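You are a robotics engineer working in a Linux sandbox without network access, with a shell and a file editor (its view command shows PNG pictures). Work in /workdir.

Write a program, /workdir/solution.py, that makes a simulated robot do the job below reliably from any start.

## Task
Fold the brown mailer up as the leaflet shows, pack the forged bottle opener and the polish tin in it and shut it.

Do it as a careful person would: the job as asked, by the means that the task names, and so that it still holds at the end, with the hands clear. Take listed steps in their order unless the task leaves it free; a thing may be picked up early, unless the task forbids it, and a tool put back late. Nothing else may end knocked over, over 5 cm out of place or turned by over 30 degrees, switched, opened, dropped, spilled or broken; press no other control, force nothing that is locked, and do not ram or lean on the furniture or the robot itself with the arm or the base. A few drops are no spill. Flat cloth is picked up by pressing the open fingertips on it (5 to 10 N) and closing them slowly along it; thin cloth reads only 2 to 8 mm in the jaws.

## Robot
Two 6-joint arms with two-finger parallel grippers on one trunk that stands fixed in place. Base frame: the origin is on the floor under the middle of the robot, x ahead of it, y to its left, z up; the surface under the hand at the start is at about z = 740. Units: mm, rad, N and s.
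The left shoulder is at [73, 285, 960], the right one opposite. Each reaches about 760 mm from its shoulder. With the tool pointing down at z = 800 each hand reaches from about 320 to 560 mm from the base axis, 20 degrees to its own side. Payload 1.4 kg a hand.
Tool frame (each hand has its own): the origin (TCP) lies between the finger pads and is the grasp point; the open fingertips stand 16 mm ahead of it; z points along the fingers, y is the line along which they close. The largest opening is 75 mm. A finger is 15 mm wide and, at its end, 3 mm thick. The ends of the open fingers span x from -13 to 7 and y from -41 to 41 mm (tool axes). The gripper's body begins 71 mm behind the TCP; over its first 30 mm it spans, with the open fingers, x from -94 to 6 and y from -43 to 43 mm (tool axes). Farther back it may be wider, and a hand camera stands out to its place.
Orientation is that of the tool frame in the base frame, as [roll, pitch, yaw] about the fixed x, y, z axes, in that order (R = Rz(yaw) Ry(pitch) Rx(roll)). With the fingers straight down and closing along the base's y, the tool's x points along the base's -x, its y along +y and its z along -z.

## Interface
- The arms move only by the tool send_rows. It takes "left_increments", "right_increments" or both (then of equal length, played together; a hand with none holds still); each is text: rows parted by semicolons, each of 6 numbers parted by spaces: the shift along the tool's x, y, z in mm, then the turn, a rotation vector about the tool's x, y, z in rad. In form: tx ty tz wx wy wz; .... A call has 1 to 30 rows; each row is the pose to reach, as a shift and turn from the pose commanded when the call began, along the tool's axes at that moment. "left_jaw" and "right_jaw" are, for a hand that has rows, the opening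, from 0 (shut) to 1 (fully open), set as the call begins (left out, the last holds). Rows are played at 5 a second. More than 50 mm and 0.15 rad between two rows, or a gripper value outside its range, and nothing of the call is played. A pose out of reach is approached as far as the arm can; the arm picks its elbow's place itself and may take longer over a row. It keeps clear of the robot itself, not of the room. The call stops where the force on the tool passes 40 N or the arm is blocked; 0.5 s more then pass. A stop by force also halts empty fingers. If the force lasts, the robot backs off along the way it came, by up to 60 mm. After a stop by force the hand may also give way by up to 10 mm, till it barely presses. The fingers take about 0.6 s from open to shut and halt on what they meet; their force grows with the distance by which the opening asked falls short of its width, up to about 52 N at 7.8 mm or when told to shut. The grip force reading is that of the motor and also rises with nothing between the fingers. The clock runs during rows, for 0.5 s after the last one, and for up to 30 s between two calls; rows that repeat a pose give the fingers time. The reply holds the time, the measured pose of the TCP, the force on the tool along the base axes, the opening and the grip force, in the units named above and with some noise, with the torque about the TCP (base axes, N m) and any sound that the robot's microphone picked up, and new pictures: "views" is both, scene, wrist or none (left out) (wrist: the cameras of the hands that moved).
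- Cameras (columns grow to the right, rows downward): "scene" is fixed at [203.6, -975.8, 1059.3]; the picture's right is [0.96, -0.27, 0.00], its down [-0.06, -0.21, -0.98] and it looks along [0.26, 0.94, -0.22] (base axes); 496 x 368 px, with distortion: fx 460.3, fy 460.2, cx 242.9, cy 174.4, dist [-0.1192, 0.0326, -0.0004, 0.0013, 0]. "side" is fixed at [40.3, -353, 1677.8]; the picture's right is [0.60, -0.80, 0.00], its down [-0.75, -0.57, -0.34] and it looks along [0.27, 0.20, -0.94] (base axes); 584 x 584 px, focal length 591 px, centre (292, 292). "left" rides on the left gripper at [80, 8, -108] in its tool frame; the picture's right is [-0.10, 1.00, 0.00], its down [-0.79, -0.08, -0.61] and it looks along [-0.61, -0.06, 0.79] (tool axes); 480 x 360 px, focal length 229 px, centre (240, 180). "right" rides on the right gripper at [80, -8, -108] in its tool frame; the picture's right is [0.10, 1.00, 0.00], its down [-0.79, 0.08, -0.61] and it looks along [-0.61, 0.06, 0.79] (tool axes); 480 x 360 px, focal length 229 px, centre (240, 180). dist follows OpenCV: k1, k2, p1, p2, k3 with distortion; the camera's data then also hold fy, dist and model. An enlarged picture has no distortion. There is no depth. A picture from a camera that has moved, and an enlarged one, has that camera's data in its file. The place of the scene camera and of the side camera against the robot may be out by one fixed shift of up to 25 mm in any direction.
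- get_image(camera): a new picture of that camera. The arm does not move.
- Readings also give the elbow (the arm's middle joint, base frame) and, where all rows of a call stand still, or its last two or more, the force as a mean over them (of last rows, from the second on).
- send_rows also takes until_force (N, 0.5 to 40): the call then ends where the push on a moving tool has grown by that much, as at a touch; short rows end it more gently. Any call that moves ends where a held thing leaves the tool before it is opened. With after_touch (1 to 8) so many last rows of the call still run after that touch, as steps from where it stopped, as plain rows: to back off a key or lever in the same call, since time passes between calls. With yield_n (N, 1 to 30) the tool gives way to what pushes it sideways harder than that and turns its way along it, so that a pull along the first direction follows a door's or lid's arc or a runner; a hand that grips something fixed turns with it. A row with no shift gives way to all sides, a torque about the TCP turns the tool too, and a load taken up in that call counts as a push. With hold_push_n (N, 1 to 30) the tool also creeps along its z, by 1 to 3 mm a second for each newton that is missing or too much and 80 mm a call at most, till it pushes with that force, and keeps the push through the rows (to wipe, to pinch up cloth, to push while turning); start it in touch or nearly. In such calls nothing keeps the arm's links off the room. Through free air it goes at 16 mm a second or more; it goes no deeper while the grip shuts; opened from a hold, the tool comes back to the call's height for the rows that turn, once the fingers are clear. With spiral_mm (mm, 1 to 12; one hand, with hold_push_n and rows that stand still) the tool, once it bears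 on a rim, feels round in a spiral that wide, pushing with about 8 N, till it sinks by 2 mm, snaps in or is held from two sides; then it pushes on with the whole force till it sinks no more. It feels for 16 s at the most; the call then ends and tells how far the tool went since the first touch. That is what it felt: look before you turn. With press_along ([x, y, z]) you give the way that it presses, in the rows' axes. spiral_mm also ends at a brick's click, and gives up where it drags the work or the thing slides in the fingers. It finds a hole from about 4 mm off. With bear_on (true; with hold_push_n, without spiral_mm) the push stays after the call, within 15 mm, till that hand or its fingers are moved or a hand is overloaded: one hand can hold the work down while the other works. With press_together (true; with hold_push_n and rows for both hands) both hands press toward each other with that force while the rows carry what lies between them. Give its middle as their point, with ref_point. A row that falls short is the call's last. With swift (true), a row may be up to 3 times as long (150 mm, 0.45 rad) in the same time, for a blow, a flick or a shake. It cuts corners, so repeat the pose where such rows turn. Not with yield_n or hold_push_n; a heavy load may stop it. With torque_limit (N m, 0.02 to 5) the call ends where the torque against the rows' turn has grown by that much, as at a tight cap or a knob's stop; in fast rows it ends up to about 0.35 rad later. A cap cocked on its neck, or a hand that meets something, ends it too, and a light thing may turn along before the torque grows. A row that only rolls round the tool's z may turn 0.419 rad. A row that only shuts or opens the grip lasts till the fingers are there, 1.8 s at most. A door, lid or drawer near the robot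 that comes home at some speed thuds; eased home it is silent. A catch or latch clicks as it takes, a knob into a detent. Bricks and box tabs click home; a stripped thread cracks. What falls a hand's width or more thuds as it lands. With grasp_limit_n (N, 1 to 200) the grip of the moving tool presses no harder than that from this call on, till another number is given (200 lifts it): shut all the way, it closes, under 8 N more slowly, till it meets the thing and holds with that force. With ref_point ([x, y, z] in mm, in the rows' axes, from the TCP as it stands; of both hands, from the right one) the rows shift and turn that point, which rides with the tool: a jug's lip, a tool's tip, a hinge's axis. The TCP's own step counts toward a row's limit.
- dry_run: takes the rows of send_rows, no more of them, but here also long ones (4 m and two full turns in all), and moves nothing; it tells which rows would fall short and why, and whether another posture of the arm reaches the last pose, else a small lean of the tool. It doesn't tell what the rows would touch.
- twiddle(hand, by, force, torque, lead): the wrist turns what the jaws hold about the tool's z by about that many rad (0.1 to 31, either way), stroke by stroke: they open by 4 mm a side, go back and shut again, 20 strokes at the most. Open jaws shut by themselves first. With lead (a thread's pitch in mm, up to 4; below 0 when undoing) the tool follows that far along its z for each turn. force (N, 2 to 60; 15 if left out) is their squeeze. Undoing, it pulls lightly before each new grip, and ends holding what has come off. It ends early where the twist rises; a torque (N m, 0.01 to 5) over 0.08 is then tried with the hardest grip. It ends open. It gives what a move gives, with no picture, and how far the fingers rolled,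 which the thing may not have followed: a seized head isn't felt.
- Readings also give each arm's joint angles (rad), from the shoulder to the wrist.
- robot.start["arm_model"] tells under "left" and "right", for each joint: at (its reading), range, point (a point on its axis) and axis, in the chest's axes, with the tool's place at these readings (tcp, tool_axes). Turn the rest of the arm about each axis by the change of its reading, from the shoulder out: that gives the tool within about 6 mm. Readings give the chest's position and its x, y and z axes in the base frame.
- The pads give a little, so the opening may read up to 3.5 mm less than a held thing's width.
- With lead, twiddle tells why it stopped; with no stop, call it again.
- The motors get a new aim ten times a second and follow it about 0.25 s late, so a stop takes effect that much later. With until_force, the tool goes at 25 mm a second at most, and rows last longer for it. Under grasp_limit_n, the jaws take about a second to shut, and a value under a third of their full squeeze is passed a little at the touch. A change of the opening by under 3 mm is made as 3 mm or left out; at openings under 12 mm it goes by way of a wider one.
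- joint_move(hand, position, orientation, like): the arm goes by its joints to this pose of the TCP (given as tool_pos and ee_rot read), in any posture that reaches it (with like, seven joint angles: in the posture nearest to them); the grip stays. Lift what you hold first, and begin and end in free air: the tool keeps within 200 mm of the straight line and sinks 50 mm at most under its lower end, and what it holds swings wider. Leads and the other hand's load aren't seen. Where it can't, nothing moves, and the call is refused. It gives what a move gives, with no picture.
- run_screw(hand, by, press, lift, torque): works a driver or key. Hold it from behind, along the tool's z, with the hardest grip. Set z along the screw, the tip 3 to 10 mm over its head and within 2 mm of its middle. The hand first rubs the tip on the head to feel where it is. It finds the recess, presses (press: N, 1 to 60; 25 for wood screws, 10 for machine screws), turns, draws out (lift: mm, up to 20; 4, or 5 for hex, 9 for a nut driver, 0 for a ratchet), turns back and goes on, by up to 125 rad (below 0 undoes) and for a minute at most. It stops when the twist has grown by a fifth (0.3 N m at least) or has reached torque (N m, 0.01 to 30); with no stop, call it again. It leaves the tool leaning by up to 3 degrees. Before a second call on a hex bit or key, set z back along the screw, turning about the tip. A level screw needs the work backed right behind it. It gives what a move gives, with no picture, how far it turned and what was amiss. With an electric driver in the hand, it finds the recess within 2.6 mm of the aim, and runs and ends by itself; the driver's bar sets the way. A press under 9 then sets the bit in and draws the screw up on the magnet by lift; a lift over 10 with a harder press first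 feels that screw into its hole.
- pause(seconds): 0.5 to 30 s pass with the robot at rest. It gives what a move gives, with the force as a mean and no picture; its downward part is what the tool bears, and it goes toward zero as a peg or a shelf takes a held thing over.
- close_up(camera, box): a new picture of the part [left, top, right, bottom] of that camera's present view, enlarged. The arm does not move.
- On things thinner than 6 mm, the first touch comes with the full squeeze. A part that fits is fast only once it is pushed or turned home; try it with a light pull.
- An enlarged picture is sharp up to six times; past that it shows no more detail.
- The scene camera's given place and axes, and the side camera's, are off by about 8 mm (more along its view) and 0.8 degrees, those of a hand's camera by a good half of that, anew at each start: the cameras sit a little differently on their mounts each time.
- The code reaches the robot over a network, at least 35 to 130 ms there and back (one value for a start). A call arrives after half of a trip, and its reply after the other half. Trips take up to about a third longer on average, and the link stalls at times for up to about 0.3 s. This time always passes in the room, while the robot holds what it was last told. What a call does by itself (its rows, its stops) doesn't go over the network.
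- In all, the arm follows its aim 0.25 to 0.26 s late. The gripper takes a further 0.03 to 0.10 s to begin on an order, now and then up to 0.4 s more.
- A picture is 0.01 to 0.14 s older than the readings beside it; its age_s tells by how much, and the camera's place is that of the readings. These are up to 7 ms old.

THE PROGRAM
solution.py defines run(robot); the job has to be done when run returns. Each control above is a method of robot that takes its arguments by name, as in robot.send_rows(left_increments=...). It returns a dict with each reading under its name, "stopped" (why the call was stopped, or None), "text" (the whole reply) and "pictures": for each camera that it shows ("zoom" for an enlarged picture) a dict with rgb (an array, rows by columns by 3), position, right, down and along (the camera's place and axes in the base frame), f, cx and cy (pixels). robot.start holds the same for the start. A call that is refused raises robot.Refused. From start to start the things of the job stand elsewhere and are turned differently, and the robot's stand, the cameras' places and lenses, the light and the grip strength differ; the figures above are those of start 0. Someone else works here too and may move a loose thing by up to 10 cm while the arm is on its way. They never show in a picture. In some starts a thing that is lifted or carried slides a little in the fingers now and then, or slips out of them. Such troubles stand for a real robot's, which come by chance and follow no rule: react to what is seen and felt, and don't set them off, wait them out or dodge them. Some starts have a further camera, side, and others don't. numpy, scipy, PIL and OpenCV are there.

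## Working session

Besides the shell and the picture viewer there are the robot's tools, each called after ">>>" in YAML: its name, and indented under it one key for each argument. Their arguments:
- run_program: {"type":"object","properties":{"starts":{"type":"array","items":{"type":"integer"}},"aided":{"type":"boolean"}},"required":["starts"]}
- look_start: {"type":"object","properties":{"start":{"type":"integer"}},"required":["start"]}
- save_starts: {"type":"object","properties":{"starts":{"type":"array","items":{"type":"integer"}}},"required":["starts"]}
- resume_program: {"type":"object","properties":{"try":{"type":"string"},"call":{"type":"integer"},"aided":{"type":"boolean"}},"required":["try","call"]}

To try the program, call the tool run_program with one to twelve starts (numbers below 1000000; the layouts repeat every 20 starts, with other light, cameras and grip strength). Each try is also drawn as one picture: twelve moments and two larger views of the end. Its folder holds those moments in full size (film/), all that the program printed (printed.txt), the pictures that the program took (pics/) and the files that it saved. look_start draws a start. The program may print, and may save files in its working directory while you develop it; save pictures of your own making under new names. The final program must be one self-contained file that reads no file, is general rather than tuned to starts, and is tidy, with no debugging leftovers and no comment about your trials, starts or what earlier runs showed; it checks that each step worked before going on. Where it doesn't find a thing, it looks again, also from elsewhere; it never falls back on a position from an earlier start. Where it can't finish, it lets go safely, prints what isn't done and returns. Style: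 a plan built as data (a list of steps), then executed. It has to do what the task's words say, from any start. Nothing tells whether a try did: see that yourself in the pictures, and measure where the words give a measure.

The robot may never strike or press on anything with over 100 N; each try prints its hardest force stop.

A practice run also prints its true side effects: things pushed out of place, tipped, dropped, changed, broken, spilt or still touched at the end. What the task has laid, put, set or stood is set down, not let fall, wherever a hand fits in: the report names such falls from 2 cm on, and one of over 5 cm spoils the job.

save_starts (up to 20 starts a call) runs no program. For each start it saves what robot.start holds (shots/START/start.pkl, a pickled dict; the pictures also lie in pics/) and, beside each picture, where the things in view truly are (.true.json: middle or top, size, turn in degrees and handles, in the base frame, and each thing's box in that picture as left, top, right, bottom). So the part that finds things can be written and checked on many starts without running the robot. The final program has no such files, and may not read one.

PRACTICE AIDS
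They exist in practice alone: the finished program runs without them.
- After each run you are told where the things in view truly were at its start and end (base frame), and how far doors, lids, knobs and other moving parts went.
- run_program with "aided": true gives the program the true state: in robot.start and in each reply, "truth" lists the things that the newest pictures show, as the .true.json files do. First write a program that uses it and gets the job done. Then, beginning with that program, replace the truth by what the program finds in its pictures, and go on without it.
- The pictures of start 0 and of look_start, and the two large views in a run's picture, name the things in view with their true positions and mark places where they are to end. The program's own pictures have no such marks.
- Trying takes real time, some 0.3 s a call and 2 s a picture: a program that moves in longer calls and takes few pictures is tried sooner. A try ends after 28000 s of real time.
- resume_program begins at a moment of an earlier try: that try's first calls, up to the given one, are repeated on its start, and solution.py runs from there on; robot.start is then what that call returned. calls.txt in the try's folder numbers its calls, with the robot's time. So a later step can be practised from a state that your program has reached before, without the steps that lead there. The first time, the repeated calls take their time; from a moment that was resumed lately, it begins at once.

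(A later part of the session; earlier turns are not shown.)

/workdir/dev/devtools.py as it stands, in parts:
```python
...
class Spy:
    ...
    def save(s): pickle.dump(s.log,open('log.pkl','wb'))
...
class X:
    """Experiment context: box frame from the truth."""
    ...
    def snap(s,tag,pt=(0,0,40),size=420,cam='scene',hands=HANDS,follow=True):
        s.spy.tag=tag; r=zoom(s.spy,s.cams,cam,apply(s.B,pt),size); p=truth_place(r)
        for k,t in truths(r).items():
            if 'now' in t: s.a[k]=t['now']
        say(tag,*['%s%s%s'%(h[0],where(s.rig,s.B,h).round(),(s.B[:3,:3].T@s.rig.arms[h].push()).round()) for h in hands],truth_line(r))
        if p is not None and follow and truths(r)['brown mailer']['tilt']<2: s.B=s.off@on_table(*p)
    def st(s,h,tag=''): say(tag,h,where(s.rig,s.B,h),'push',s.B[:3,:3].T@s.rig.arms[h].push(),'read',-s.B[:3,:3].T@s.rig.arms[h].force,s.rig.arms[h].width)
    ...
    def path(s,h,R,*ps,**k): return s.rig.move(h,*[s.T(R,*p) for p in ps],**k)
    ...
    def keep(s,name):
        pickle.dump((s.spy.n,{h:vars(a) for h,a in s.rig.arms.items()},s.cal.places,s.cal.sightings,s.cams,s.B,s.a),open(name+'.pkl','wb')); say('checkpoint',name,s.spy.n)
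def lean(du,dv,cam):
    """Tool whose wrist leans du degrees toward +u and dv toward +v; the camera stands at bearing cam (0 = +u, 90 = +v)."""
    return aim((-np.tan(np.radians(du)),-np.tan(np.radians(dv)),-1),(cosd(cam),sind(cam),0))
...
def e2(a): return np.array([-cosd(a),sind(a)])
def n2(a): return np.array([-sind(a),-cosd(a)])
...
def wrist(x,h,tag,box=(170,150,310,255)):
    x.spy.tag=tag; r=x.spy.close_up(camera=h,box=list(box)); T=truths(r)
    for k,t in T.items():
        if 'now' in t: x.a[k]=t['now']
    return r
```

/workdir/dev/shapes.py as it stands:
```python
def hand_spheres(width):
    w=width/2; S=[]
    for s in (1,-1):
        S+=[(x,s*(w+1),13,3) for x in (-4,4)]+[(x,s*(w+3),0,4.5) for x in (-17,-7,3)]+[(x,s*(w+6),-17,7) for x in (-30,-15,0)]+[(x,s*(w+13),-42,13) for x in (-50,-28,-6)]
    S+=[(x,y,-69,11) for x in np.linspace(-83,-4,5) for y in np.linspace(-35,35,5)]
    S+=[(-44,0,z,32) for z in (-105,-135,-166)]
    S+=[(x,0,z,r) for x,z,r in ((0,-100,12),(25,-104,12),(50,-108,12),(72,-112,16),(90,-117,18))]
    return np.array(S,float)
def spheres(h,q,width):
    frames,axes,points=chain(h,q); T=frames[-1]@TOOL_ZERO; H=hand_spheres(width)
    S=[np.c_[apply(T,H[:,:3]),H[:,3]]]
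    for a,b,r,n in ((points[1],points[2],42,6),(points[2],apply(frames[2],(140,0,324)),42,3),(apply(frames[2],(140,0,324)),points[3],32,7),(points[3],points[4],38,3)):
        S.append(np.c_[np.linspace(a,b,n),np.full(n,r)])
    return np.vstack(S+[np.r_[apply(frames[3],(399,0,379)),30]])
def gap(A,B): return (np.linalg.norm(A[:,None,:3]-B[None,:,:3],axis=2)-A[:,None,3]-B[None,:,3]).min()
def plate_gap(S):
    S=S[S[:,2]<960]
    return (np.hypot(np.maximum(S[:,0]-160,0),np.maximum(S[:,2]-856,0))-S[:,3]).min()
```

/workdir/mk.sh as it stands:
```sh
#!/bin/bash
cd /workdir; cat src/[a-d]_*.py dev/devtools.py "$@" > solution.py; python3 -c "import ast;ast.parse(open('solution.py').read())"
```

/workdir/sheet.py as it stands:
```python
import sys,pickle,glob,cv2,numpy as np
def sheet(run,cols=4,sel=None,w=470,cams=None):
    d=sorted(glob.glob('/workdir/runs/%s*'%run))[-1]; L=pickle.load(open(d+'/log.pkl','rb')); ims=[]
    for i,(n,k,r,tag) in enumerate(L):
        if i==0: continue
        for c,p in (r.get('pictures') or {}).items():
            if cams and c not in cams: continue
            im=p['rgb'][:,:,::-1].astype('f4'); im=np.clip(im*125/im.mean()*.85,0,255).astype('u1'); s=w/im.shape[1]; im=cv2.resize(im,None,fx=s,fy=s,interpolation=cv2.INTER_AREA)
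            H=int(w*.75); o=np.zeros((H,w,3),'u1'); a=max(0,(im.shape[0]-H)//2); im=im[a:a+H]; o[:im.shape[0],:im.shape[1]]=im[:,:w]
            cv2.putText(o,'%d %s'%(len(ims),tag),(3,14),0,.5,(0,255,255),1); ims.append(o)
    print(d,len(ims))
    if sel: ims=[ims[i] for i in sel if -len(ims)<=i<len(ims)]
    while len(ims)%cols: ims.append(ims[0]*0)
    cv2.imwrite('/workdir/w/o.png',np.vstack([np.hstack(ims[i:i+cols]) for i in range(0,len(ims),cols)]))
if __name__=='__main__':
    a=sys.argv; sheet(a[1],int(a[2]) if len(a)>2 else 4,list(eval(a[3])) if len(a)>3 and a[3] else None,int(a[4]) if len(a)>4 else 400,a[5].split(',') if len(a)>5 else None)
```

>>> resume_program:
  try: "028_start4"
  call: 97
  aided: true

```text
start 4: the program ran to its end; ended at 191 s after 26 calls; force stops 0; side effects: wares box is still touched; wares box left inner is still touched; picture: runs/031_start4/film.png
truly, at the start (base frame, mm): brown mailer middle [350.0, -43.0, 741.0], turned -95.0 degrees; forged bottle opener middle [582.0, -356.0, 750.0], turned -98.0 degrees; brown mailer inside top [354.0, -43.0, 743.0], turned -95.0 degrees; polish tin middle [524.0, 154.0, 750.0], turned -44.0 degrees; brown mailer left inner wall middle [365.0, 141.0, 741.0], turned to 0.0 degrees (shut 90.0, open 0.0); brown mailer right inner wall middle [335.0, -227.0, 741.0], turned to 0.0 degrees (shut 90.0, open 0.0); brown mailer left wall top middle [362.0, 111.0, 741.0], turned to 0.0 degrees (shut 90.0, open 0.0); brown mailer right wall top middle [337.0, -197.0, 741.0], turned to 0.0 degrees (shut 90.0, open 0.0); brown mailer left front ear middle [278.0, 83.0, 741.0], turned to -0.0 degrees (shut 90.0, open 0.0); brown mailer left outer wall middle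 [360.0, 82.0, 741.0], turned to -0.0 degrees (shut 90.0, open 0.0); brown mailer right front ear middle [259.0, -156.0, 741.0], turned to -0.0 degrees (shut 90.0, open 0.0); brown mailer right outer wall middle [340.0, -168.0, 741.0], turned to -0.0 degrees (shut 90.0, open 0.0); brown mailer left back ear middle [441.0, 70.0, 741.0], turned to 0.0 degrees (shut 90.0, open 0.0)
truly, at the end (base frame, mm): brown mailer middle [331.0, -41.0, 763.0], turned -90.0 degrees; forged bottle opener middle [582.0, -356.0, 750.0], turned -98.0 degrees; brown mailer inside top [335.0, -41.0, 764.0], turned -90.0 degrees; polish tin middle [524.0, 154.0, 750.0], turned -44.0 degrees; brown mailer left wall top middle [337.0, 58.0, 831.0], turned to 7.8 degrees (shut 90.0, open 0.0); brown mailer left inner wall middle [339.0, 52.0, 860.0], turned to 6.8 degrees (shut 90.0, open 0.0); brown mailer left outer wall middle [334.0, 57.0, 801.0], turned to 80.6 degrees (shut 90.0, open 0.0); brown mailer left front ear middle [295.0, 50.0, 808.0], turned to 86.5 degrees (shut 90.0, open 0.0); brown mailer back wall middle [414.0, -41.0, 757.0], turned to 3.3 degrees (shut 90.0, open 0.0); brown mailer front wall middle [270.0, -45.0, 793.0], turned to 75.2 degrees (shut 90.0, open 0.0); brown mailer left back ear middle [413.0, 78.0, 772.0], turned to 0.0 degrees (shut 90.0, open 0.0); brown mailer right outer wall middle [331.0, -165.0, 748.0], turned to 2.6 degrees (shut 90.0, open 0.0); brown mailer right back ear middle [412.0, -160.0, 744.0], turned to 3.5 degrees (shut 90.0, open 0.0); brown mailer right front ear middle [270.0, -163.0, 778.0], turned to -0.7 degrees (shut 90.0, open 0.0); brown mailer right wall top middle [330.0, -195.0, 746.0], turned to 3.5 degrees (shut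 90.0, open 0.0); brown mailer lid middle [495.0, -41.0, 756.0], turned to 1.5 degrees (shut 90.0, open 0.0)
truly, parts that move: brown mailer left inner wall turns from 90 (shut) to 0 (open) degrees: 0 at the start, 0 to 77.5 on the way, 6.8 at the end; brown mailer right inner wall turns from 90 (shut) to 0 (open) degrees: 0 at the start, 0 to 0 on the way, 0 at the end; brown mailer left wall top turns from 90 (shut) to 0 (open) degrees: 0 at the start, 0 to 34 on the way, 7.8 at the end; brown mailer right wall top turns from 90 (shut) to 0 (open) degrees: 0 at the start, 0 to 3.5 on the way, 3.5 at the end; brown mailer left front ear turns from 90 (shut) to 0 (open) degrees: -0 at the start, -0 to 112.2 on the way, 86.5 at the end; brown mailer left outer wall turns from 90 (shut) to 0 (open) degrees: -0 at the start, -0 to 95.5 on the way, 80.6 at the end; brown mailer right front ear turns from 90 (shut) to 0 (open) degrees: -0 at the start, -0.8 to -0 on the way, -0.7 at the end; brown mailer right outer wall turns from 90 (shut) to 0 (open) degrees: -0 at the start, -0 to 2.6 on the way, 2.6 at the end
```

```bash
cd /workdir; cat runs/031_start4/say.txt| sed 's/741.0//'; python3 sheet.py 031 7 '[0,2,4,6,8,10,12,1,3,5,7,9,11,13]' 250
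```

```text
lifted l[-126.   -2.   96.][ 0. -0.  1.] [348.0, -42.0, ] yaw -95 tilt 0 | front 78, Lfront ear 79, Linner 9, Louter 54, Lwall top 15
let go l[-199.   -3.   67.][ 1.  2. -5.] [347.0, -42.0, ] yaw -95 tilt 0 | front 78, Lfront ear 79, Louter 23, Lwall top 6
checkpoint flap 106
76/78 l[-115.    0.   79.][ 1.  0. -2.] [347.0, -42.0, ] yaw -95 tilt 0 | front 78, Lfront ear 110, Linner 11, Louter 94, Lwall top 30
92/125 l[-89.   8.  46.][-3. -2. -4.] [347.0, -42.0, ] yaw -95 tilt 0 | front 76, Lfront ear 112, Linner 77, Louter 96, Lwall top 34
checkpoint over 114
 left [-98.3   0.3  25.3] push [ 1.3  0.4 -1.4] read [ 1.8  0.1 -2.1] 34.6
pinched l[-98.   0.  25.][ 1.  0. -1.] [347.0, -42.0, ] yaw -95 tilt 0 | front 75, Lfront ear 84, Linner 42, Louter 72, Lwall top 20
opened l[-99.   0.  25.][ 1.  0. -0.] [347.0, -42.0, ] yaw -95 tilt 0 | front 75, Lfront ear 84, Linner 42, Louter 72, Lwall top 20
up l[-110.  -23.   75.][ 1.  2. 14.] [331.0, -41.0, 763.0] yaw -90 tilt 9 | back 3, front 75, Lfront ear 86, Linner 7, Louter 81, Lwall top 8, lid 2, Rback ear 4, Router 3, Rwall top 4
checkpoint end 123
/workdir/runs/031_start4 14
```

View /workdir/w/o.png

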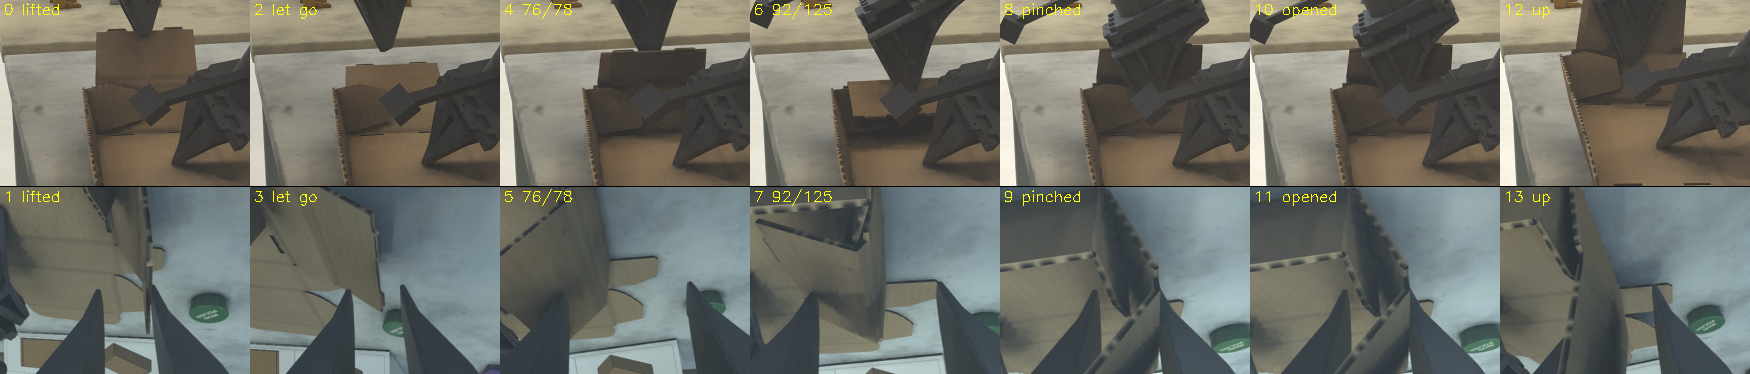

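```bash
cd /workdir; cat > dev/x15.py <<'E'
def run(robot):
    x=X(robot,'/workdir/runs/031_start4/flap.pkl'); rig=x.rig
    try:
        R=lean(0,-25,270)
        def S(t): x.snap(t,(-110,0,50),250,hands=['left']); wrist(x,'left',t,(150,90,330,225))
        def L(W,*ps,**k): x.path('left',R,*[(p[0]-W/2,0,p[1]-3,*((p[2],0,p[3]) if len(p)>2 else (0,0,0))) for p in ps],jaw=W,**k)
        def Q(o,e,r=33):
            p=np.array([-98.2,1.5])+53*e2(o)+6.8*e2(o+e/2)+r*e2(o+e)+1.5*n2(o+e); return tuple(p)
        W=50
        L(W,(-175,90),(-225,90),step=25); L(W,(-222,30),step=20)
        L(W,(-200,33),(-185,54,1,0),(-165,72,1,0),(-140,86,2,0),(-112,93,2,0),step=8); S('upright')
        L(W,(*Q(80,45),2,-1),(*Q(84,65),2,-2),(*Q(86,88),1,-3),(*Q(87,110),1,-4),step=8); S('110')
        x.keep('over')
        for e in (122,138,154):
            u,w=Q(89,e); W=u+100; L(W,(u,w,3,-4),step=8); S('%d'%e)
        u,w=Q(90,175); x.path('left',R,(-95,0,w-3,3,0,-2),jaw=0,rest=8,grasp_limit_n=30); x.st('left'); S('pinched')
        x.keep('pinched')
        x.path('left',R,(-95,0,w-3),jaw=25,rest=6); S('opened')
    finally: x.keep('end'); x.spy.save()
E
./mk.sh dev/x15.py; python3 dev/mock.py 031 9
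```

```text
ok 9 calls 19 s
```

>>> resume_program:
  try: "031_start4"
  call: 106
  aided: true

```text
start 4: the program ran to its end; ended at 194 s after 23 calls; force stops 0; side effects: wares box is still touched; wares box left inner is still touched; picture: runs/032_start4/film.png
truly, at the start (base frame, mm): brown mailer middle [350.0, -43.0, 741.0], turned -95.0 degrees; forged bottle opener middle [582.0, -356.0, 750.0], turned -98.0 degrees; brown mailer inside top [354.0, -43.0, 743.0], turned -95.0 degrees; polish tin middle [524.0, 154.0, 750.0], turned -44.0 degrees; brown mailer left inner wall middle [365.0, 141.0, 741.0], turned to 0.0 degrees (shut 90.0, open 0.0); brown mailer right inner wall middle [335.0, -227.0, 741.0], turned to 0.0 degrees (shut 90.0, open 0.0); brown mailer left wall top middle [362.0, 111.0, 741.0], turned to 0.0 degrees (shut 90.0, open 0.0); brown mailer right wall top middle [337.0, -197.0, 741.0], turned to 0.0 degrees (shut 90.0, open 0.0); brown mailer left front ear middle [278.0, 83.0, 741.0], turned to -0.0 degrees (shut 90.0, open 0.0); brown mailer left outer wall middle [360.0, 82.0, 741.0], turned to -0.0 degrees (shut 90.0, open 0.0); brown mailer right front ear middle [259.0, -156.0, 741.0], turned to -0.0 degrees (shut 90.0, open 0.0); brown mailer right outer wall middle [340.0, -168.0, 741.0], turned to -0.0 degrees (shut 90.0, open 0.0); brown mailer left back ear middle [441.0, 70.0, 741.0], turned to 0.0 degrees (shut 90.0, open 0.0)
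truly, at the end (base frame, mm): brown mailer middle [347.0, -42.0, 741.0], turned -96.0 degrees; forged bottle opener middle [582.0, -356.0, 750.0], turned -98.0 degrees; brown mailer inside top [351.0, -42.0, 743.0], turned -96.0 degrees; polish tin middle [524.0, 154.0, 750.0], turned -44.0 degrees; brown mailer left inner wall middle [355.0, 41.0, 776.0], turned to 111.5 degrees (shut 90.0, open 0.0); brown mailer left outer wall middle [357.0, 56.0, 768.0], turned to 89.3 degrees (shut 90.0, open 0.0); brown mailer left wall top middle [356.0, 54.0, 797.0], turned to 45.1 degrees (shut 90.0, open 0.0); brown mailer left front ear middle [320.0, 57.0, 771.0], turned to 89.3 degrees (shut 90.0, open 0.0); brown mailer back wall middle [430.0, -50.0, 742.0], turned to 0.0 degrees (shut 90.0, open 0.0); brown mailer front wall middle [286.0, -36.0, 767.0], turned to 80.0 degrees (shut 90.0, open 0.0); brown mailer left back ear middle [440.0, 69.0, 742.0], turned to 0.0 degrees (shut 90.0, open 0.0); brown mailer right outer wall middle [335.0, -166.0, 742.0], turned to 0.4 degrees (shut 90.0, open 0.0); brown mailer right back ear middle [416.0, -169.0, 742.0], turned to 0.7 degrees (shut 90.0, open 0.0); brown mailer right front ear middle [274.0, -155.0, 766.0], turned to -0.7 degrees (shut 90.0, open 0.0); brown mailer right wall top middle [332.0, -196.0, 742.0], turned to -0.0 degrees (shut 90.0, open 0.0); brown mailer lid middle [511.0, -58.0, 742.0], turned to -0.0 degrees (shut 90.0, open 0.0)
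truly, parts that move: brown mailer left inner wall turns from 90 (shut) to 0 (open) degrees: 0 at the start, 0 to 124.1 on the way, 111.5 at the end; brown mailer right inner wall turns from 90 (shut) to 0 (open) degrees: 0 at the start, 0 to 0 on the way, 0 at the end; brown mailer left wall top turns from 90 (shut) to 0 (open) degrees: 0 at the start, 0 to 55.6 on the way, 45.1 at the end; brown mailer right wall top turns from 90 (shut) to 0 (open) degrees: 0 at the start, 0 to 0 on the way, -0 at the end; brown mailer left front ear turns from 90 (shut) to 0 (open) degrees: -0 at the start, -0 to 104.8 on the way, 89.3 at the end; brown mailer left outer wall turns from 90 (shut) to 0 (open) degrees: -0 at the start, -0 to 93.4 on the way, 89.3 at the end; brown mailer right front ear turns from 90 (shut) to 0 (open) degrees: -0 at the start, -0.8 to -0 on the way, -0.7 at the end; brown mailer right outer wall turns from 90 (shut) to 0 (open) degrees: -0 at the start, -0 to 0.9 on the way, 0.4 at the end
```

```bash
cd /workdir; cat runs/032_start4/say.txt| sed 's/741.0//'; python3 sheet.py 032 7 '[0,2,4,6,8,10,12,1,3,5,7,9,11,13]' 250
```

```text
upright l[-131.   -2.   93.][0. 0. 0.] [347.0, -42.0, ] yaw -95 tilt 0 | front 78, Lfront ear 86, Linner 7, Louter 79, Lwall top 13
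110 l[-85.   1.  51.][-0. -1. -3.] [347.0, -42.0, ] yaw -95 tilt 0 | front 77, Lfront ear 105, Linner 54, Louter 93, Lwall top 56
checkpoint over 114
122 l[-77.   1.  43.][ 2.  0. -4.] [347.0, -42.0, ] yaw -95 tilt 0 | front 77, Lfront ear 100, Linner 68, Louter 92, Lwall top 54
138 l[-82.   1.  36.][ 3.  1. -6.] [347.0, -42.0, ] yaw -95 tilt 0 | front 77, Lfront ear 96, Linner 90, Louter 92, Lwall top 50
  !! 121 stopped in row 2 (left hand): the held thing left the tool; the commanded pose is now the measured one []
154 l[-86.   3.  30.][ 0.  0. -1.] [347.0, -42.0, ] yaw -96 tilt 0 | front 78, Lfront ear 92, Linner 110, Louter 90, Lwall top 44
 left [-91.9   2.4  25.8] push [ 3.3  1.2 -6.8] read [  3.6   2.4 -13.4] 8.9
pinched l[-92.   2.  26.][ 3.  1. -7.] [347.0, -43.0, ] yaw -96 tilt 0 | front 80, Lfront ear 90, Linner 124, Louter 91, Lwall top 54
checkpoint pinched 126
opened l[-86.   4.  27.][-1.  1. -4.] [347.0, -42.0, ] yaw -96 tilt 0 | front 80, Lfront ear 89, Linner 112, Louter 89, Lwall top 45
checkpoint end 129
/workdir/runs/032_start4 14
```

View /workdir/w/o.png

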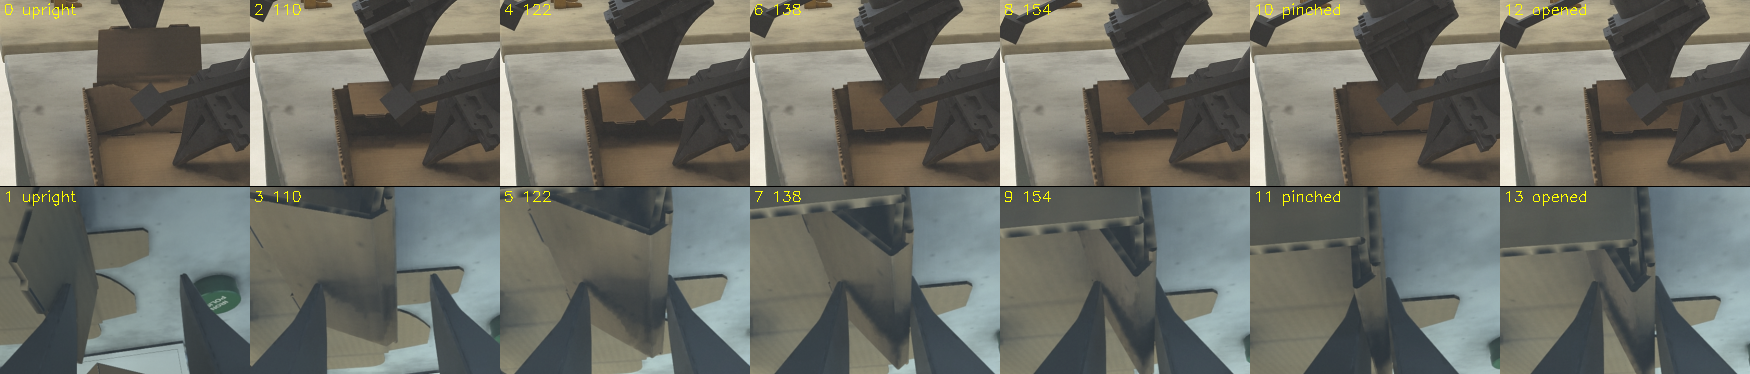

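```bash
cd /workdir; ls; ls src dev w; cat mk.sh; wc -l src/* dev/*
```

```text
dev
mk.sh
pics
runs
sheet.py
shots
solution.py
src
start0
w
dev:
base0.py
devtools.py
e1.py
e2.py
e3.py
e4.py
e5.py
mock.py
shapes.py
x1.py
x10.py
x11.py
x12.py
x13.py
x14.py
x15.py
x2.py
x3.py
x4.py
x5.py
x6.py
x7.py
x8.py
x9.py

src:
a_geo.py
b_blank.py
c_vision.py
d_rig.py

w:
dry.py
dry2.py
dry3.py
fit.py
flat.py
grip.py
kin.py
kp.py
lay.py
look.py
m_scene0.png
m_scene1.png
m_side0.png
m_side1.png
model.py
model2.py
o.png
outline.py
rect.png
rect_s.png
s0_left.png
s0_right.png
s0_scene.png
s0_side.png
s1.py
scan.py
z_b.png
z_b1.png
z_b2.png
z_b3.png
z_b4.png
z_blank.png
z_l.png
z_l1.png
z_l2.png
z_l3.png
z_leaf.png
z_op.png
z_tin.png
#!/bin/bash
cd /workdir; cat src/[a-d]_*.py dev/devtools.py "$@" > solution.py; python3 -c "import ast;ast.parse(open('solution.py').read())"
  160 src/a_geo.py
  101 src/b_blank.py
  142 src/c_vision.py
  194 src/d_rig.py
   85 dev/base0.py
  105 dev/devtools.py
   17 dev/e1.py
    7 dev/e2.py
   20 dev/e3.py
   15 dev/e4.py
   37 dev/e5.py
   43 dev/mock.py
   18 dev/shapes.py
   27 dev/x1.py
   12 dev/x10.py
   33 dev/x11.py
   18 dev/x12.py
   16 dev/x13.py
   23 dev/x14.py
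   19 dev/x15.py
   23 dev/x2.py
   23 dev/x3.py
   33 dev/x4.py
   20 dev/x5.py
   17 dev/x6.py
   22 dev/x7.py
   27 dev/x8.py
   40 dev/x9.py
 1297 total
```

```bash
cd /workdir; cat src/a_geo.py src/b_blank.py
```

```text
import re

import cv2
import numpy as np
from scipy.optimize import least_squares
from scipy.spatial.transform import Rotation

TABLE_Z = 740.0
TIP = 16.0
HANDS = ('left', 'right')
SIDE = {'left': 1, 'right': -1}
OTHER = {'left': 'right', 'right': 'left'}


class Failed(Exception):
    """A step that could not be done."""


# ---------------------------------------------------------------- poses

def rod(axis, angle):
    """Rotation matrix about a unit axis."""
    x, y, z = axis
    k = np.array([[0, -z, y], [z, 0, -x], [-y, x, 0]], float)
    return np.eye(3) + np.sin(angle) * k + (1 - np.cos(angle)) * k @ k


def rotv(v):
    angle = np.linalg.norm(v)
    return rod(np.asarray(v) / angle, angle) if angle > 1e-12 else np.eye(3)


def logr(R):
    v = np.array([R[2, 1] - R[1, 2], R[0, 2] - R[2, 0], R[1, 0] - R[0, 1]]) / 2
    s, c = np.linalg.norm(v), (np.trace(R) - 1) / 2
    if c < -0.99:
        return Rotation.from_matrix(R).as_rotvec()
    return v * (np.arctan2(s, c) / s) if s > 1e-12 else v


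def rx(deg):
    return rod((1, 0, 0), np.radians(deg))


def ry(deg):
    return rod((0, 1, 0), np.radians(deg))


def rz(deg):
    return rod((0, 0, 1), np.radians(deg))


def pose(R=np.eye(3), p=(0, 0, 0)):
    T = np.eye(4)
    T[:3, :3], T[:3, 3] = R, p
    return T


def shift(x=0.0, y=0.0, z=0.0):
    return pose(p=(x, y, z))


def inv(T):
    return pose(T[:3, :3].T, -T[:3, :3].T @ T[:3, 3])


def apply(T, points):
    return np.asarray(points, float) @ T[:3, :3].T + T[:3, 3]


def nudge(x):
    """Small motion: three shifts in mm, three turns in mm at a lever of 200 mm."""
    return pose(rotv(np.asarray(x[3:]) / 200), x[:3])


def twist(T):
    """Inverse of nudge."""
    return np.r_[T[:3, 3], 200 * logr(T[:3, :3])]


def between(A, B, s):
    return pose(A[:3, :3] @ rotv(s * logr(A[:3, :3].T @ B[:3, :3])), A[:3, 3] * (1 - s) + B[:3, 3] * s)


def on_table(x, y, yaw):
    return pose(rz(yaw), (x, y, TABLE_Z))


def place_of(T):
    """Inverse of on_table."""
    return np.array([T[0, 3], T[1, 3], np.degrees(np.arctan2(T[1, 0], T[0, 0]))])


def wrap(deg, period=360):
    return (deg + period / 2) % period - period / 2


DOWN = np.diag([-1.0, 1.0, -1.0])


# ---------------------------------------------------------------- arm kinematics

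JOINT_POINTS = np.array([[60, 0, 0], [80, 0, 0], [80, 0, 264], [325, 0, 324], [399, 0, 324], [399, 0, 324]], float)
JOINT_ZERO = np.array([0, 0, np.pi / 2, 0, np.pi / 2, 0])
JOINT_LOW = np.array([-2.583, -1.536, 0.035, -1.536, 0.035, -2.059])
JOINT_HIGH = np.array([3.019, 2.059, 3.054, 1.536, 3.107, 2.059])
JOINT_AXES = {h: np.array([[0, 0, -s], [0, 1, 0], [0, 1, 0], [0, 1, 0], [0, 0, s], [-s, 0, 0]], float)
              for h, s in SIDE.items()}
TOOL_ZERO = pose(ry(90), (565.3, 0, 280))
LINK_MASSES = [(1, (80, 0, 132), 1.3), (2, (200, 0, 310), 1.0), (3, (375, 0, 340), 0.45),
               (4, (410, 0, 324), 0.4), (5, (470, 0, 310), 0.75)]


def chain(hand, q):
    """Link frames, joint axes and joint points of an arm."""
    R, p = np.eye(3), np.array([0, 300.0 * SIDE[hand], 960])
    frames, axes, points = [], [], []
    for axis, point, angle in zip(JOINT_AXES[hand], JOINT_POINTS, q - JOINT_ZERO):
        axes.append(R @ axis)
        points.append(R @ point + p)
        R = R @ rod(axis, angle)
        p = points[-1] - R @ point
        frames.append(pose(R, p))
    return frames, np.array(axes), np.array(points)


def fk(hand, q):
    return chain(hand, q)[0][-1] @ TOOL_ZERO


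def ik(hand, T, q=(0.3, 0.7, 1.3, 1.0, 1.57, 0.0), limited=True):
    """Joint angles near q for a tool pose, and how far they fall short of it."""
    q = np.array(q, float)
    for _ in range(40):
        frames, axes, points = chain(hand, q)
        M = frames[-1] @ TOOL_ZERO
        e = np.r_[T[:3, 3] - M[:3, 3], 200 * logr(T[:3, :3] @ M[:3, :3].T)]
        if np.abs(e).max() < 0.02:
            break
        J = np.vstack([np.cross(axes, M[:3, 3] - points).T, 200 * axes.T])
        step = np.linalg.solve(J.T @ J + 25 * np.eye(6), J.T @ e)
        q = q + step * min(1, 0.5 / np.abs(step).max())
        if limited:
            q = np.clip(q, JOINT_LOW, JOINT_HIGH)
    return q, np.linalg.norm(e)


def joint_room(q):
    return np.minimum(q - JOINT_LOW, JOINT_HIGH - q).min()


def gravity_torques(hand, q):
    frames, axes, points = chain(hand, q)
    torque = np.zeros(6)
    for j, centre, mass in LINK_MASSES:
        arm = apply(frames[j], centre) - points[:j + 1]
        torque[:j + 1] += 0.00981 * mass * (arm[:, 0] * axes[:j + 1, 1] - arm[:, 1] * axes[:j + 1, 0])
    return torque


# ---------------------------------------------------------------- the mailer
# Its frame lies on the table under the middle of the floor panel: u to the right, v toward the lid, w up.

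CARD = 3.0
FLOOR_U, FLOOR_V, WALL_H = 98.2, 56.4, 53.0
EAR_U, RIM_U, INNER_U, SIDE_END = 94.8, 151.2, 158.0, 208.5
LID_V, TUCK_V, TUCK_END, WING_U = 109.4, 219.0, 265.2, 87.0
SLOTS = [(u * 91.6, v * 29.5) for u in (-1, 1) for v in (-1, 1)]


def mirrored(half):
    return half + [(-u, v) for u, v in reversed(half)]


def build_panels():
    """name: (parent, point on the hinge, hinge axis, outline when flat)."""
    ear = [(EAR_U, 59.6), (143.7, 59.8), (147.3, 63.5), (147.3, 90.3), (122, 105), (EAR_U, 106.8)]
    wing = [(WING_U, 111.5), (94.3, 113.4), (99, 116), (107, 122.3), (116, 133.2), (124.7, 147.8),
            (130.6, 157.6), (130.6, 196), (WING_U, 212)]
    inner = [(INNER_U, -53), (SIDE_END, -50.4), (SIDE_END, -41), (211, -39), (211, -21), (SIDE_END, -19)]
    inner += [(u, -v) for u, v in reversed(inner)]
    front = [(0, -98.2), (4, -99), (7.5, -101), (10, -104.3), (11.5, -109), (EAR_U, -109), (EAR_U, -FLOOR_V)]
    tuck = [(82, TUCK_V), (82, 244), (80.3, 251.4), (76, 258.3), (68.7, 263.2), (60.4, TUCK_END)]
    panels = {
        'floor': (None, (0, 0), (1, 0), mirrored([(FLOOR_U, -FLOOR_V), (FLOOR_U, FLOOR_V)])),
        'front': ('floor', (0, -FLOOR_V), (-1, 0), mirrored(front)[:-1]),
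        'back': ('floor', (0, FLOOR_V), (1, 0), mirrored([(EAR_U, FLOOR_V), (EAR_U, LID_V)])),
        'lid': ('back', (0, LID_V), (1, 0), mirrored([(WING_U, LID_V), (WING_U, TUCK_V)])),
        'tuck': ('lid', (0, TUCK_V), (1, 0), mirrored(tuck))}
    for hand in HANDS:
        s = -SIDE[hand]
        for name, parent, u0, outline in (
                ('front ear', 'front', EAR_U, [(u, -v) for u, v in ear]),
                ('back ear', 'back', EAR_U, ear),
                ('wing', 'lid', WING_U, wing),
                ('outer', 'floor', FLOOR_U, [(FLOOR_U, -57.7), (RIM_U, -57.7), (RIM_U, 57.7), (FLOOR_U, 57.7)]),
                ('rim', hand + ' outer', RIM_U, [(RIM_U, -53.3), (INNER_U, -53), (INNER_U, 53), (RIM_U, 53.3)]),
                ('inner', hand + ' rim', INNER_U, inner)):
            panels[hand + ' ' + name] = (parent, (s * u0, 0), (0, -s), [(s * u, v) for u, v in outline])
    return panels


PANELS = build_panels()


def panel_frames(angles):
    """For each panel, the motion from its flat place to where these fold angles put it."""
    frames = {}
    for name, (parent, point, axis, _) in PANELS.items():
        R, p = rod((*axis, 0), np.radians(angles.get(name, 0.0))), np.array([*point, CARD / 2])
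        frames[name] = (frames[parent] if parent else np.eye(4)) @ pose(R, p - R @ p)
    return frames


def inside(outline, u, v):
    """Which of the points lie within the outline."""
    hit = np.zeros(np.shape(u), bool)
    for (u0, v0), (u1, v1) in zip(outline, outline[1:] + outline[:1]):
        if v0 != v1:
            hit ^= ((v0 > v) != (v1 > v)) & (u < u0 + (v - v0) * (u1 - u0) / (v1 - v0))
    return hit


def on_blank(u, v):
    return np.any([inside(panel[3], u, v) for panel in PANELS.values()], axis=0)


def edge_samples(outline, step):
    """Points along an outline, with their outward normals."""
    corners = np.array(outline, float)
    ends = np.roll(corners, -1, axis=0)
    turn = np.sign(np.sum(corners[:, 0] * ends[:, 1] - corners[:, 1] * ends[:, 0]))
    points, normals = [], []
    for a, b in zip(corners, ends):
        length = np.linalg.norm(b - a)
        if length > 4.5:
            t, n = (b - a) / length, max(1, int((length - 3) / step))
            points += [a + t * (1.5 + (i + 0.5) / n * (length - 3)) for i in range(n)]
            normals += [turn * np.array([t[1], -t[0]])] * n
    return np.array(points), np.array(normals)


def slot_outline(u, v):
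    return [(u - 2.4, v - 11.6), (u + 2.4, v - 11.6), (u + 2.4, v + 11.6), (u - 2.4, v + 11.6)]


def flat_edges():
    """Where the flat blank borders on the table."""
    points, normals = (np.vstack(a) for a in zip(*(edge_samples(p[3], 4) for p in PANELS.values())))
    free = ~on_blank(*(points + 2 * normals).T) & ~on_blank(*(points + 6 * normals).T)
    points, normals = [points[free]], [normals[free]]
    for slot in SLOTS:
        p, n = edge_samples(slot_outline(*slot), 4)
        points.append(p)
        normals.append(-n)
    return (np.pad(np.vstack(a), ((0, 0), (0, 1))) for a in (points, normals))


FLAT_POINTS, FLAT_NORMALS = flat_edges()
```

```bash
cd /workdir; cat src/d_rig.py
```

```text
# ---------------------------------------------------------------- the robot

class Arm:
    """One arm: what it reads, what it was told, and how the true arm differs from its readings."""

    SAG = np.array([0, 0.03, 0.13, 0.4, 0.6, 0.6])
    STIFFNESS = np.array([240, 280, 240, 20, 15, 13.0])
    # Expected sizes: camera mount (6), joint offsets in degrees (6), further sag in degrees per N m (6), foot (6).
    SPREAD = np.array([5, 5, 5, 1.5, 1.5, 1.5, 1, 1, 1, 4, 2, 2, 0.01, 0.03, 0.05, 0.12, 0.3, 0.5, 12, 12, 8, 3, 3, 0.1])

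    def __init__(self, hand):
        self.hand = hand
        self.errors = np.zeros(24)
        self.q = self.read = self.told = self.aim = self.width = self.force = None
        self.load = np.zeros(3)

    def let_be(self):
        """After a stop, the command is what the arm reads."""
        self.told, self.aim, self.load = self.read, self.q, np.zeros(3)

    def update(self, reply):
        h = self.hand
        self.read = pose(Rotation.from_euler('xyz', reply[h + '_ee_rot']).as_matrix(), reply[h + '_tool_pos'])
        self.q = np.delete(reply[h + '_joint angles'], 2)
        self.width = reply[h + '_width']
        self.force = np.array(reply.get(h + '_mean force', reply[h + '_contact_force']))

    def bend(self, torques, errors):
        return np.radians(errors[6:12] + (self.SAG + errors[12:18]) * torques)

    def foot(self, errors):
        at = shift(60, 300 * SIDE[self.hand], 920)
        return at @ nudge(errors[18:]) @ inv(at)

    def tool(self, q=None, errors=None, torques=None):
        """True pose of the tool at these readings."""
        q = self.q if q is None else q
        errors = self.errors if errors is None else errors
        torques = gravity_torques(self.hand, q) if torques is None else torques
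        return self.foot(errors) @ fk(self.hand, q + self.bend(torques, errors))

    def camera(self, q=None, errors=None, torques=None):
        errors = self.errors if errors is None else errors
        return self.tool(q, errors, torques) @ camera_mount(self.hand) @ nudge(errors[:6])

    def joints_for(self, T, near=None):
        """The readings at which the tool truly is at T, or None."""
        near = self.q if near is None else near
        true, short = ik(self.hand, inv(self.foot(self.errors)) @ T, near, limited=False)
        q = true - self.bend(gravity_torques(self.hand, true), self.errors)
        return q if short < 0.3 and joint_room(q) > 0.015 else None

    def levers(self, q):
        """Joint torques in N m for each newton at the fingertips."""
        frames, axes, points = chain(self.hand, q)
        return np.cross(axes, apply(frames[-1] @ TOOL_ZERO, (0, 0, TIP)) - points) / 1000

    def straining(self, q, load):
        """The command under which the soft arm stays at q while its fingertips push with this force."""
        return q + (1 / self.STIFFNESS + np.radians(self.SAG)) * (self.levers(q) @ load)

    def strain(self):
        return self.STIFFNESS * (ik(self.hand, self.told, self.q)[0] - self.q)

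    def push(self):
        """The force with which the fingertips push, from how far the joints trail their command."""
        weights = np.array([0.2, 0.2, 0.2, 1, 1, 1])
        return np.linalg.lstsq(self.levers(self.q) * weights[:, None], self.strain() * weights, rcond=None)[0]

    def fingertip(self):
        torques = gravity_torques(self.hand, self.q) - self.levers(self.q) @ self.push()
        return apply(self.tool(torques=torques), (0, 0, TIP))


class Rig:
    """Moves the two arms by true poses and takes pictures."""

    def __init__(self, robot):
        self.robot = robot
        self.arms = {hand: Arm(hand) for hand in HANDS}
        self.take(robot.start)
        for arm in self.arms.values():
            arm.let_be()

    def take(self, reply):
        self.reply = reply
        for arm in self.arms.values():
            arm.update(reply)
        return reply

    def views(self):
        """The hand cameras' pictures of the last reply."""
        pictures = self.reply.get('pictures') or {}
        return [View(h, self.arms[h].q, self.arms[h].width, pictures[h]) for h in HANDS if h in pictures]

    def look(self, hand):
        self.take(self.robot.get_image(camera=hand))
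        return self.views()[0]

    def line(self, hand, goals, step=25.0, turn=6.0):
        """Rows that take the tool on straight lines through these goals: true poses, or poses with a push."""
        arm = self.arms[hand]
        q, load = arm.aim, arm.load
        rows, last = [], arm.tool(q)
        for goal in goals:
            T, push = goal if isinstance(goal, tuple) else (goal, np.zeros(3))
            move = inv(last) @ T
            n = max(1, int(0.99 + max(np.linalg.norm(move[:3, 3]) / step, np.linalg.norm(push - load) / 5,
                                      np.degrees(np.linalg.norm(logr(move[:3, :3]))) / turn)))
            for s in np.arange(1, n + 1) / n:
                q = arm.joints_for(between(last, T, s), q)
                if q is None:
                    raise Failed(f'the {hand} hand does not reach {T[:3, 3].round()}')
                rows.append((q, load + (push - load) * s))
            last, load = T, push
        return rows

    def swing(self, hand, goals):
        """Rows that take the arm through these postures."""
        rows, last = [], self.arms[hand].aim
        for q in goals:
            fine = [fk(hand, last + (q - last) * s) for s in np.linspace(0, 1, 9)]
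            moves = [inv(a) @ b for a, b in zip(fine, fine[1:])]
            n = int(8 * max(max(np.linalg.norm(m[:3, 3]) / 36, np.linalg.norm(logr(m[:3, :3])) / 0.12) for m in moves)) + 1
            rows += [(last + (q - last) * (i + 1) / n, np.zeros(3)) for i in range(n)]
            last = q
        return rows

    def play(self, rows, jaws=None, rest=1, look=False, **options):
        """Plays rows for one hand or both; tells whether they ran to their end."""
        n = max(map(len, rows.values())) + rest
        rows = {h: r + r[-1:] * (n - len(r)) for h, r in rows.items()}
        for first in range(0, n, 30):
            call = dict(options)
            for hand in rows:
                arm, part = self.arms[hand], rows[hand][first:first + 30]
                poses = [fk(hand, arm.straining(*row)) for row in part]
                call[hand + '_increments'] = '; '.join(
                    '%.3f %.3f %.3f %.5f %.5f %.5f' % (*T[:3, 3], *logr(T[:3, :3])) for T in inv(arm.told) @ poses)
                if jaws and hand in jaws and first == 0:
                    call[hand + '_jaw'] = min(1.0, jaws[hand] / 75)
                arm.told, (arm.aim, arm.load) = poses[-1], part[-1]
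            if look and first + 30 >= n:
                call['views'] = 'wrist'
            reply = self.take(self.robot.send_rows(**call))
            if reply['stopped'] or 'out of reach' in reply['text']:
                for hand in rows:
                    self.arms[hand].let_be()
                return False
        return True

    def move(self, hand, *goals, step=25.0, turn=6.0, jaw=None, **options):
        return self.play({hand: self.line(hand, goals, step, turn)}, None if jaw is None else {hand: jaw}, **options)


class Calibration:
    """Finds each arm's errors from its camera's views of the flat blank."""

    def __init__(self, arms):
        self.arms = arms
        self.places = []
        self.sightings = []

    def add(self, view, camera, weight):
        self.sightings.append((view.hand, view.q, gravity_torques(view.hand, view.q), len(self.places) - 1,
                               inv(camera), weight))

    def misfits(self, hand, errors, places):
        arm, blanks = self.arms[hand], [inv(on_table(*p)) for p in places]
        return [weight @ twist(seen @ blanks[k] @ arm.camera(q, errors, torques))
                for h, q, torques, k, seen, weight in self.sightings if h == hand]

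    def solve(self):
        """Gauss-Newton steps on both arms' errors and the blank's places; views that fit badly count less."""
        for _ in range(4):
            x = np.r_[self.arms['left'].errors, self.arms['right'].errors, np.ravel(self.places)]
            spread = np.r_[Arm.SPREAD, Arm.SPREAD, np.full(len(x) - 48, 1e3)]
            A, b = [np.diag(1 / spread)], [np.r_[-x[:48] / spread[:48], np.zeros(len(x) - 48)]]
            for i, hand in enumerate(HANDS):
                def misfit(y):
                    return np.ravel(self.misfits(hand, y[24 * i:24 * i + 24], y[48:].reshape(-1, 3)))
                r = misfit(x)
                J = np.zeros((len(r), len(x)))
                for k in [*range(24 * i, 24 * i + 24), *range(48, len(x))]:
                    J[:, k] = (misfit(x + 0.01 * np.eye(len(x))[k]) - r) / 0.01
                size = np.linalg.norm(r.reshape(-1, 6), axis=1)
                trust = np.repeat(1 / np.sqrt(1 + (size / max(6, 2 * np.median(np.r_[size, 0]))) ** 2), 6)
                A.append(J * trust[:, None])
                b.append(-r * trust)
            x += np.linalg.lstsq(np.vstack(A), np.concatenate(b), rcond=None)[0]
            self.arms['left'].errors, self.arms['right'].errors = x[:24], x[24:48]
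            self.places = list(x[48:].reshape(-1, 3))
```

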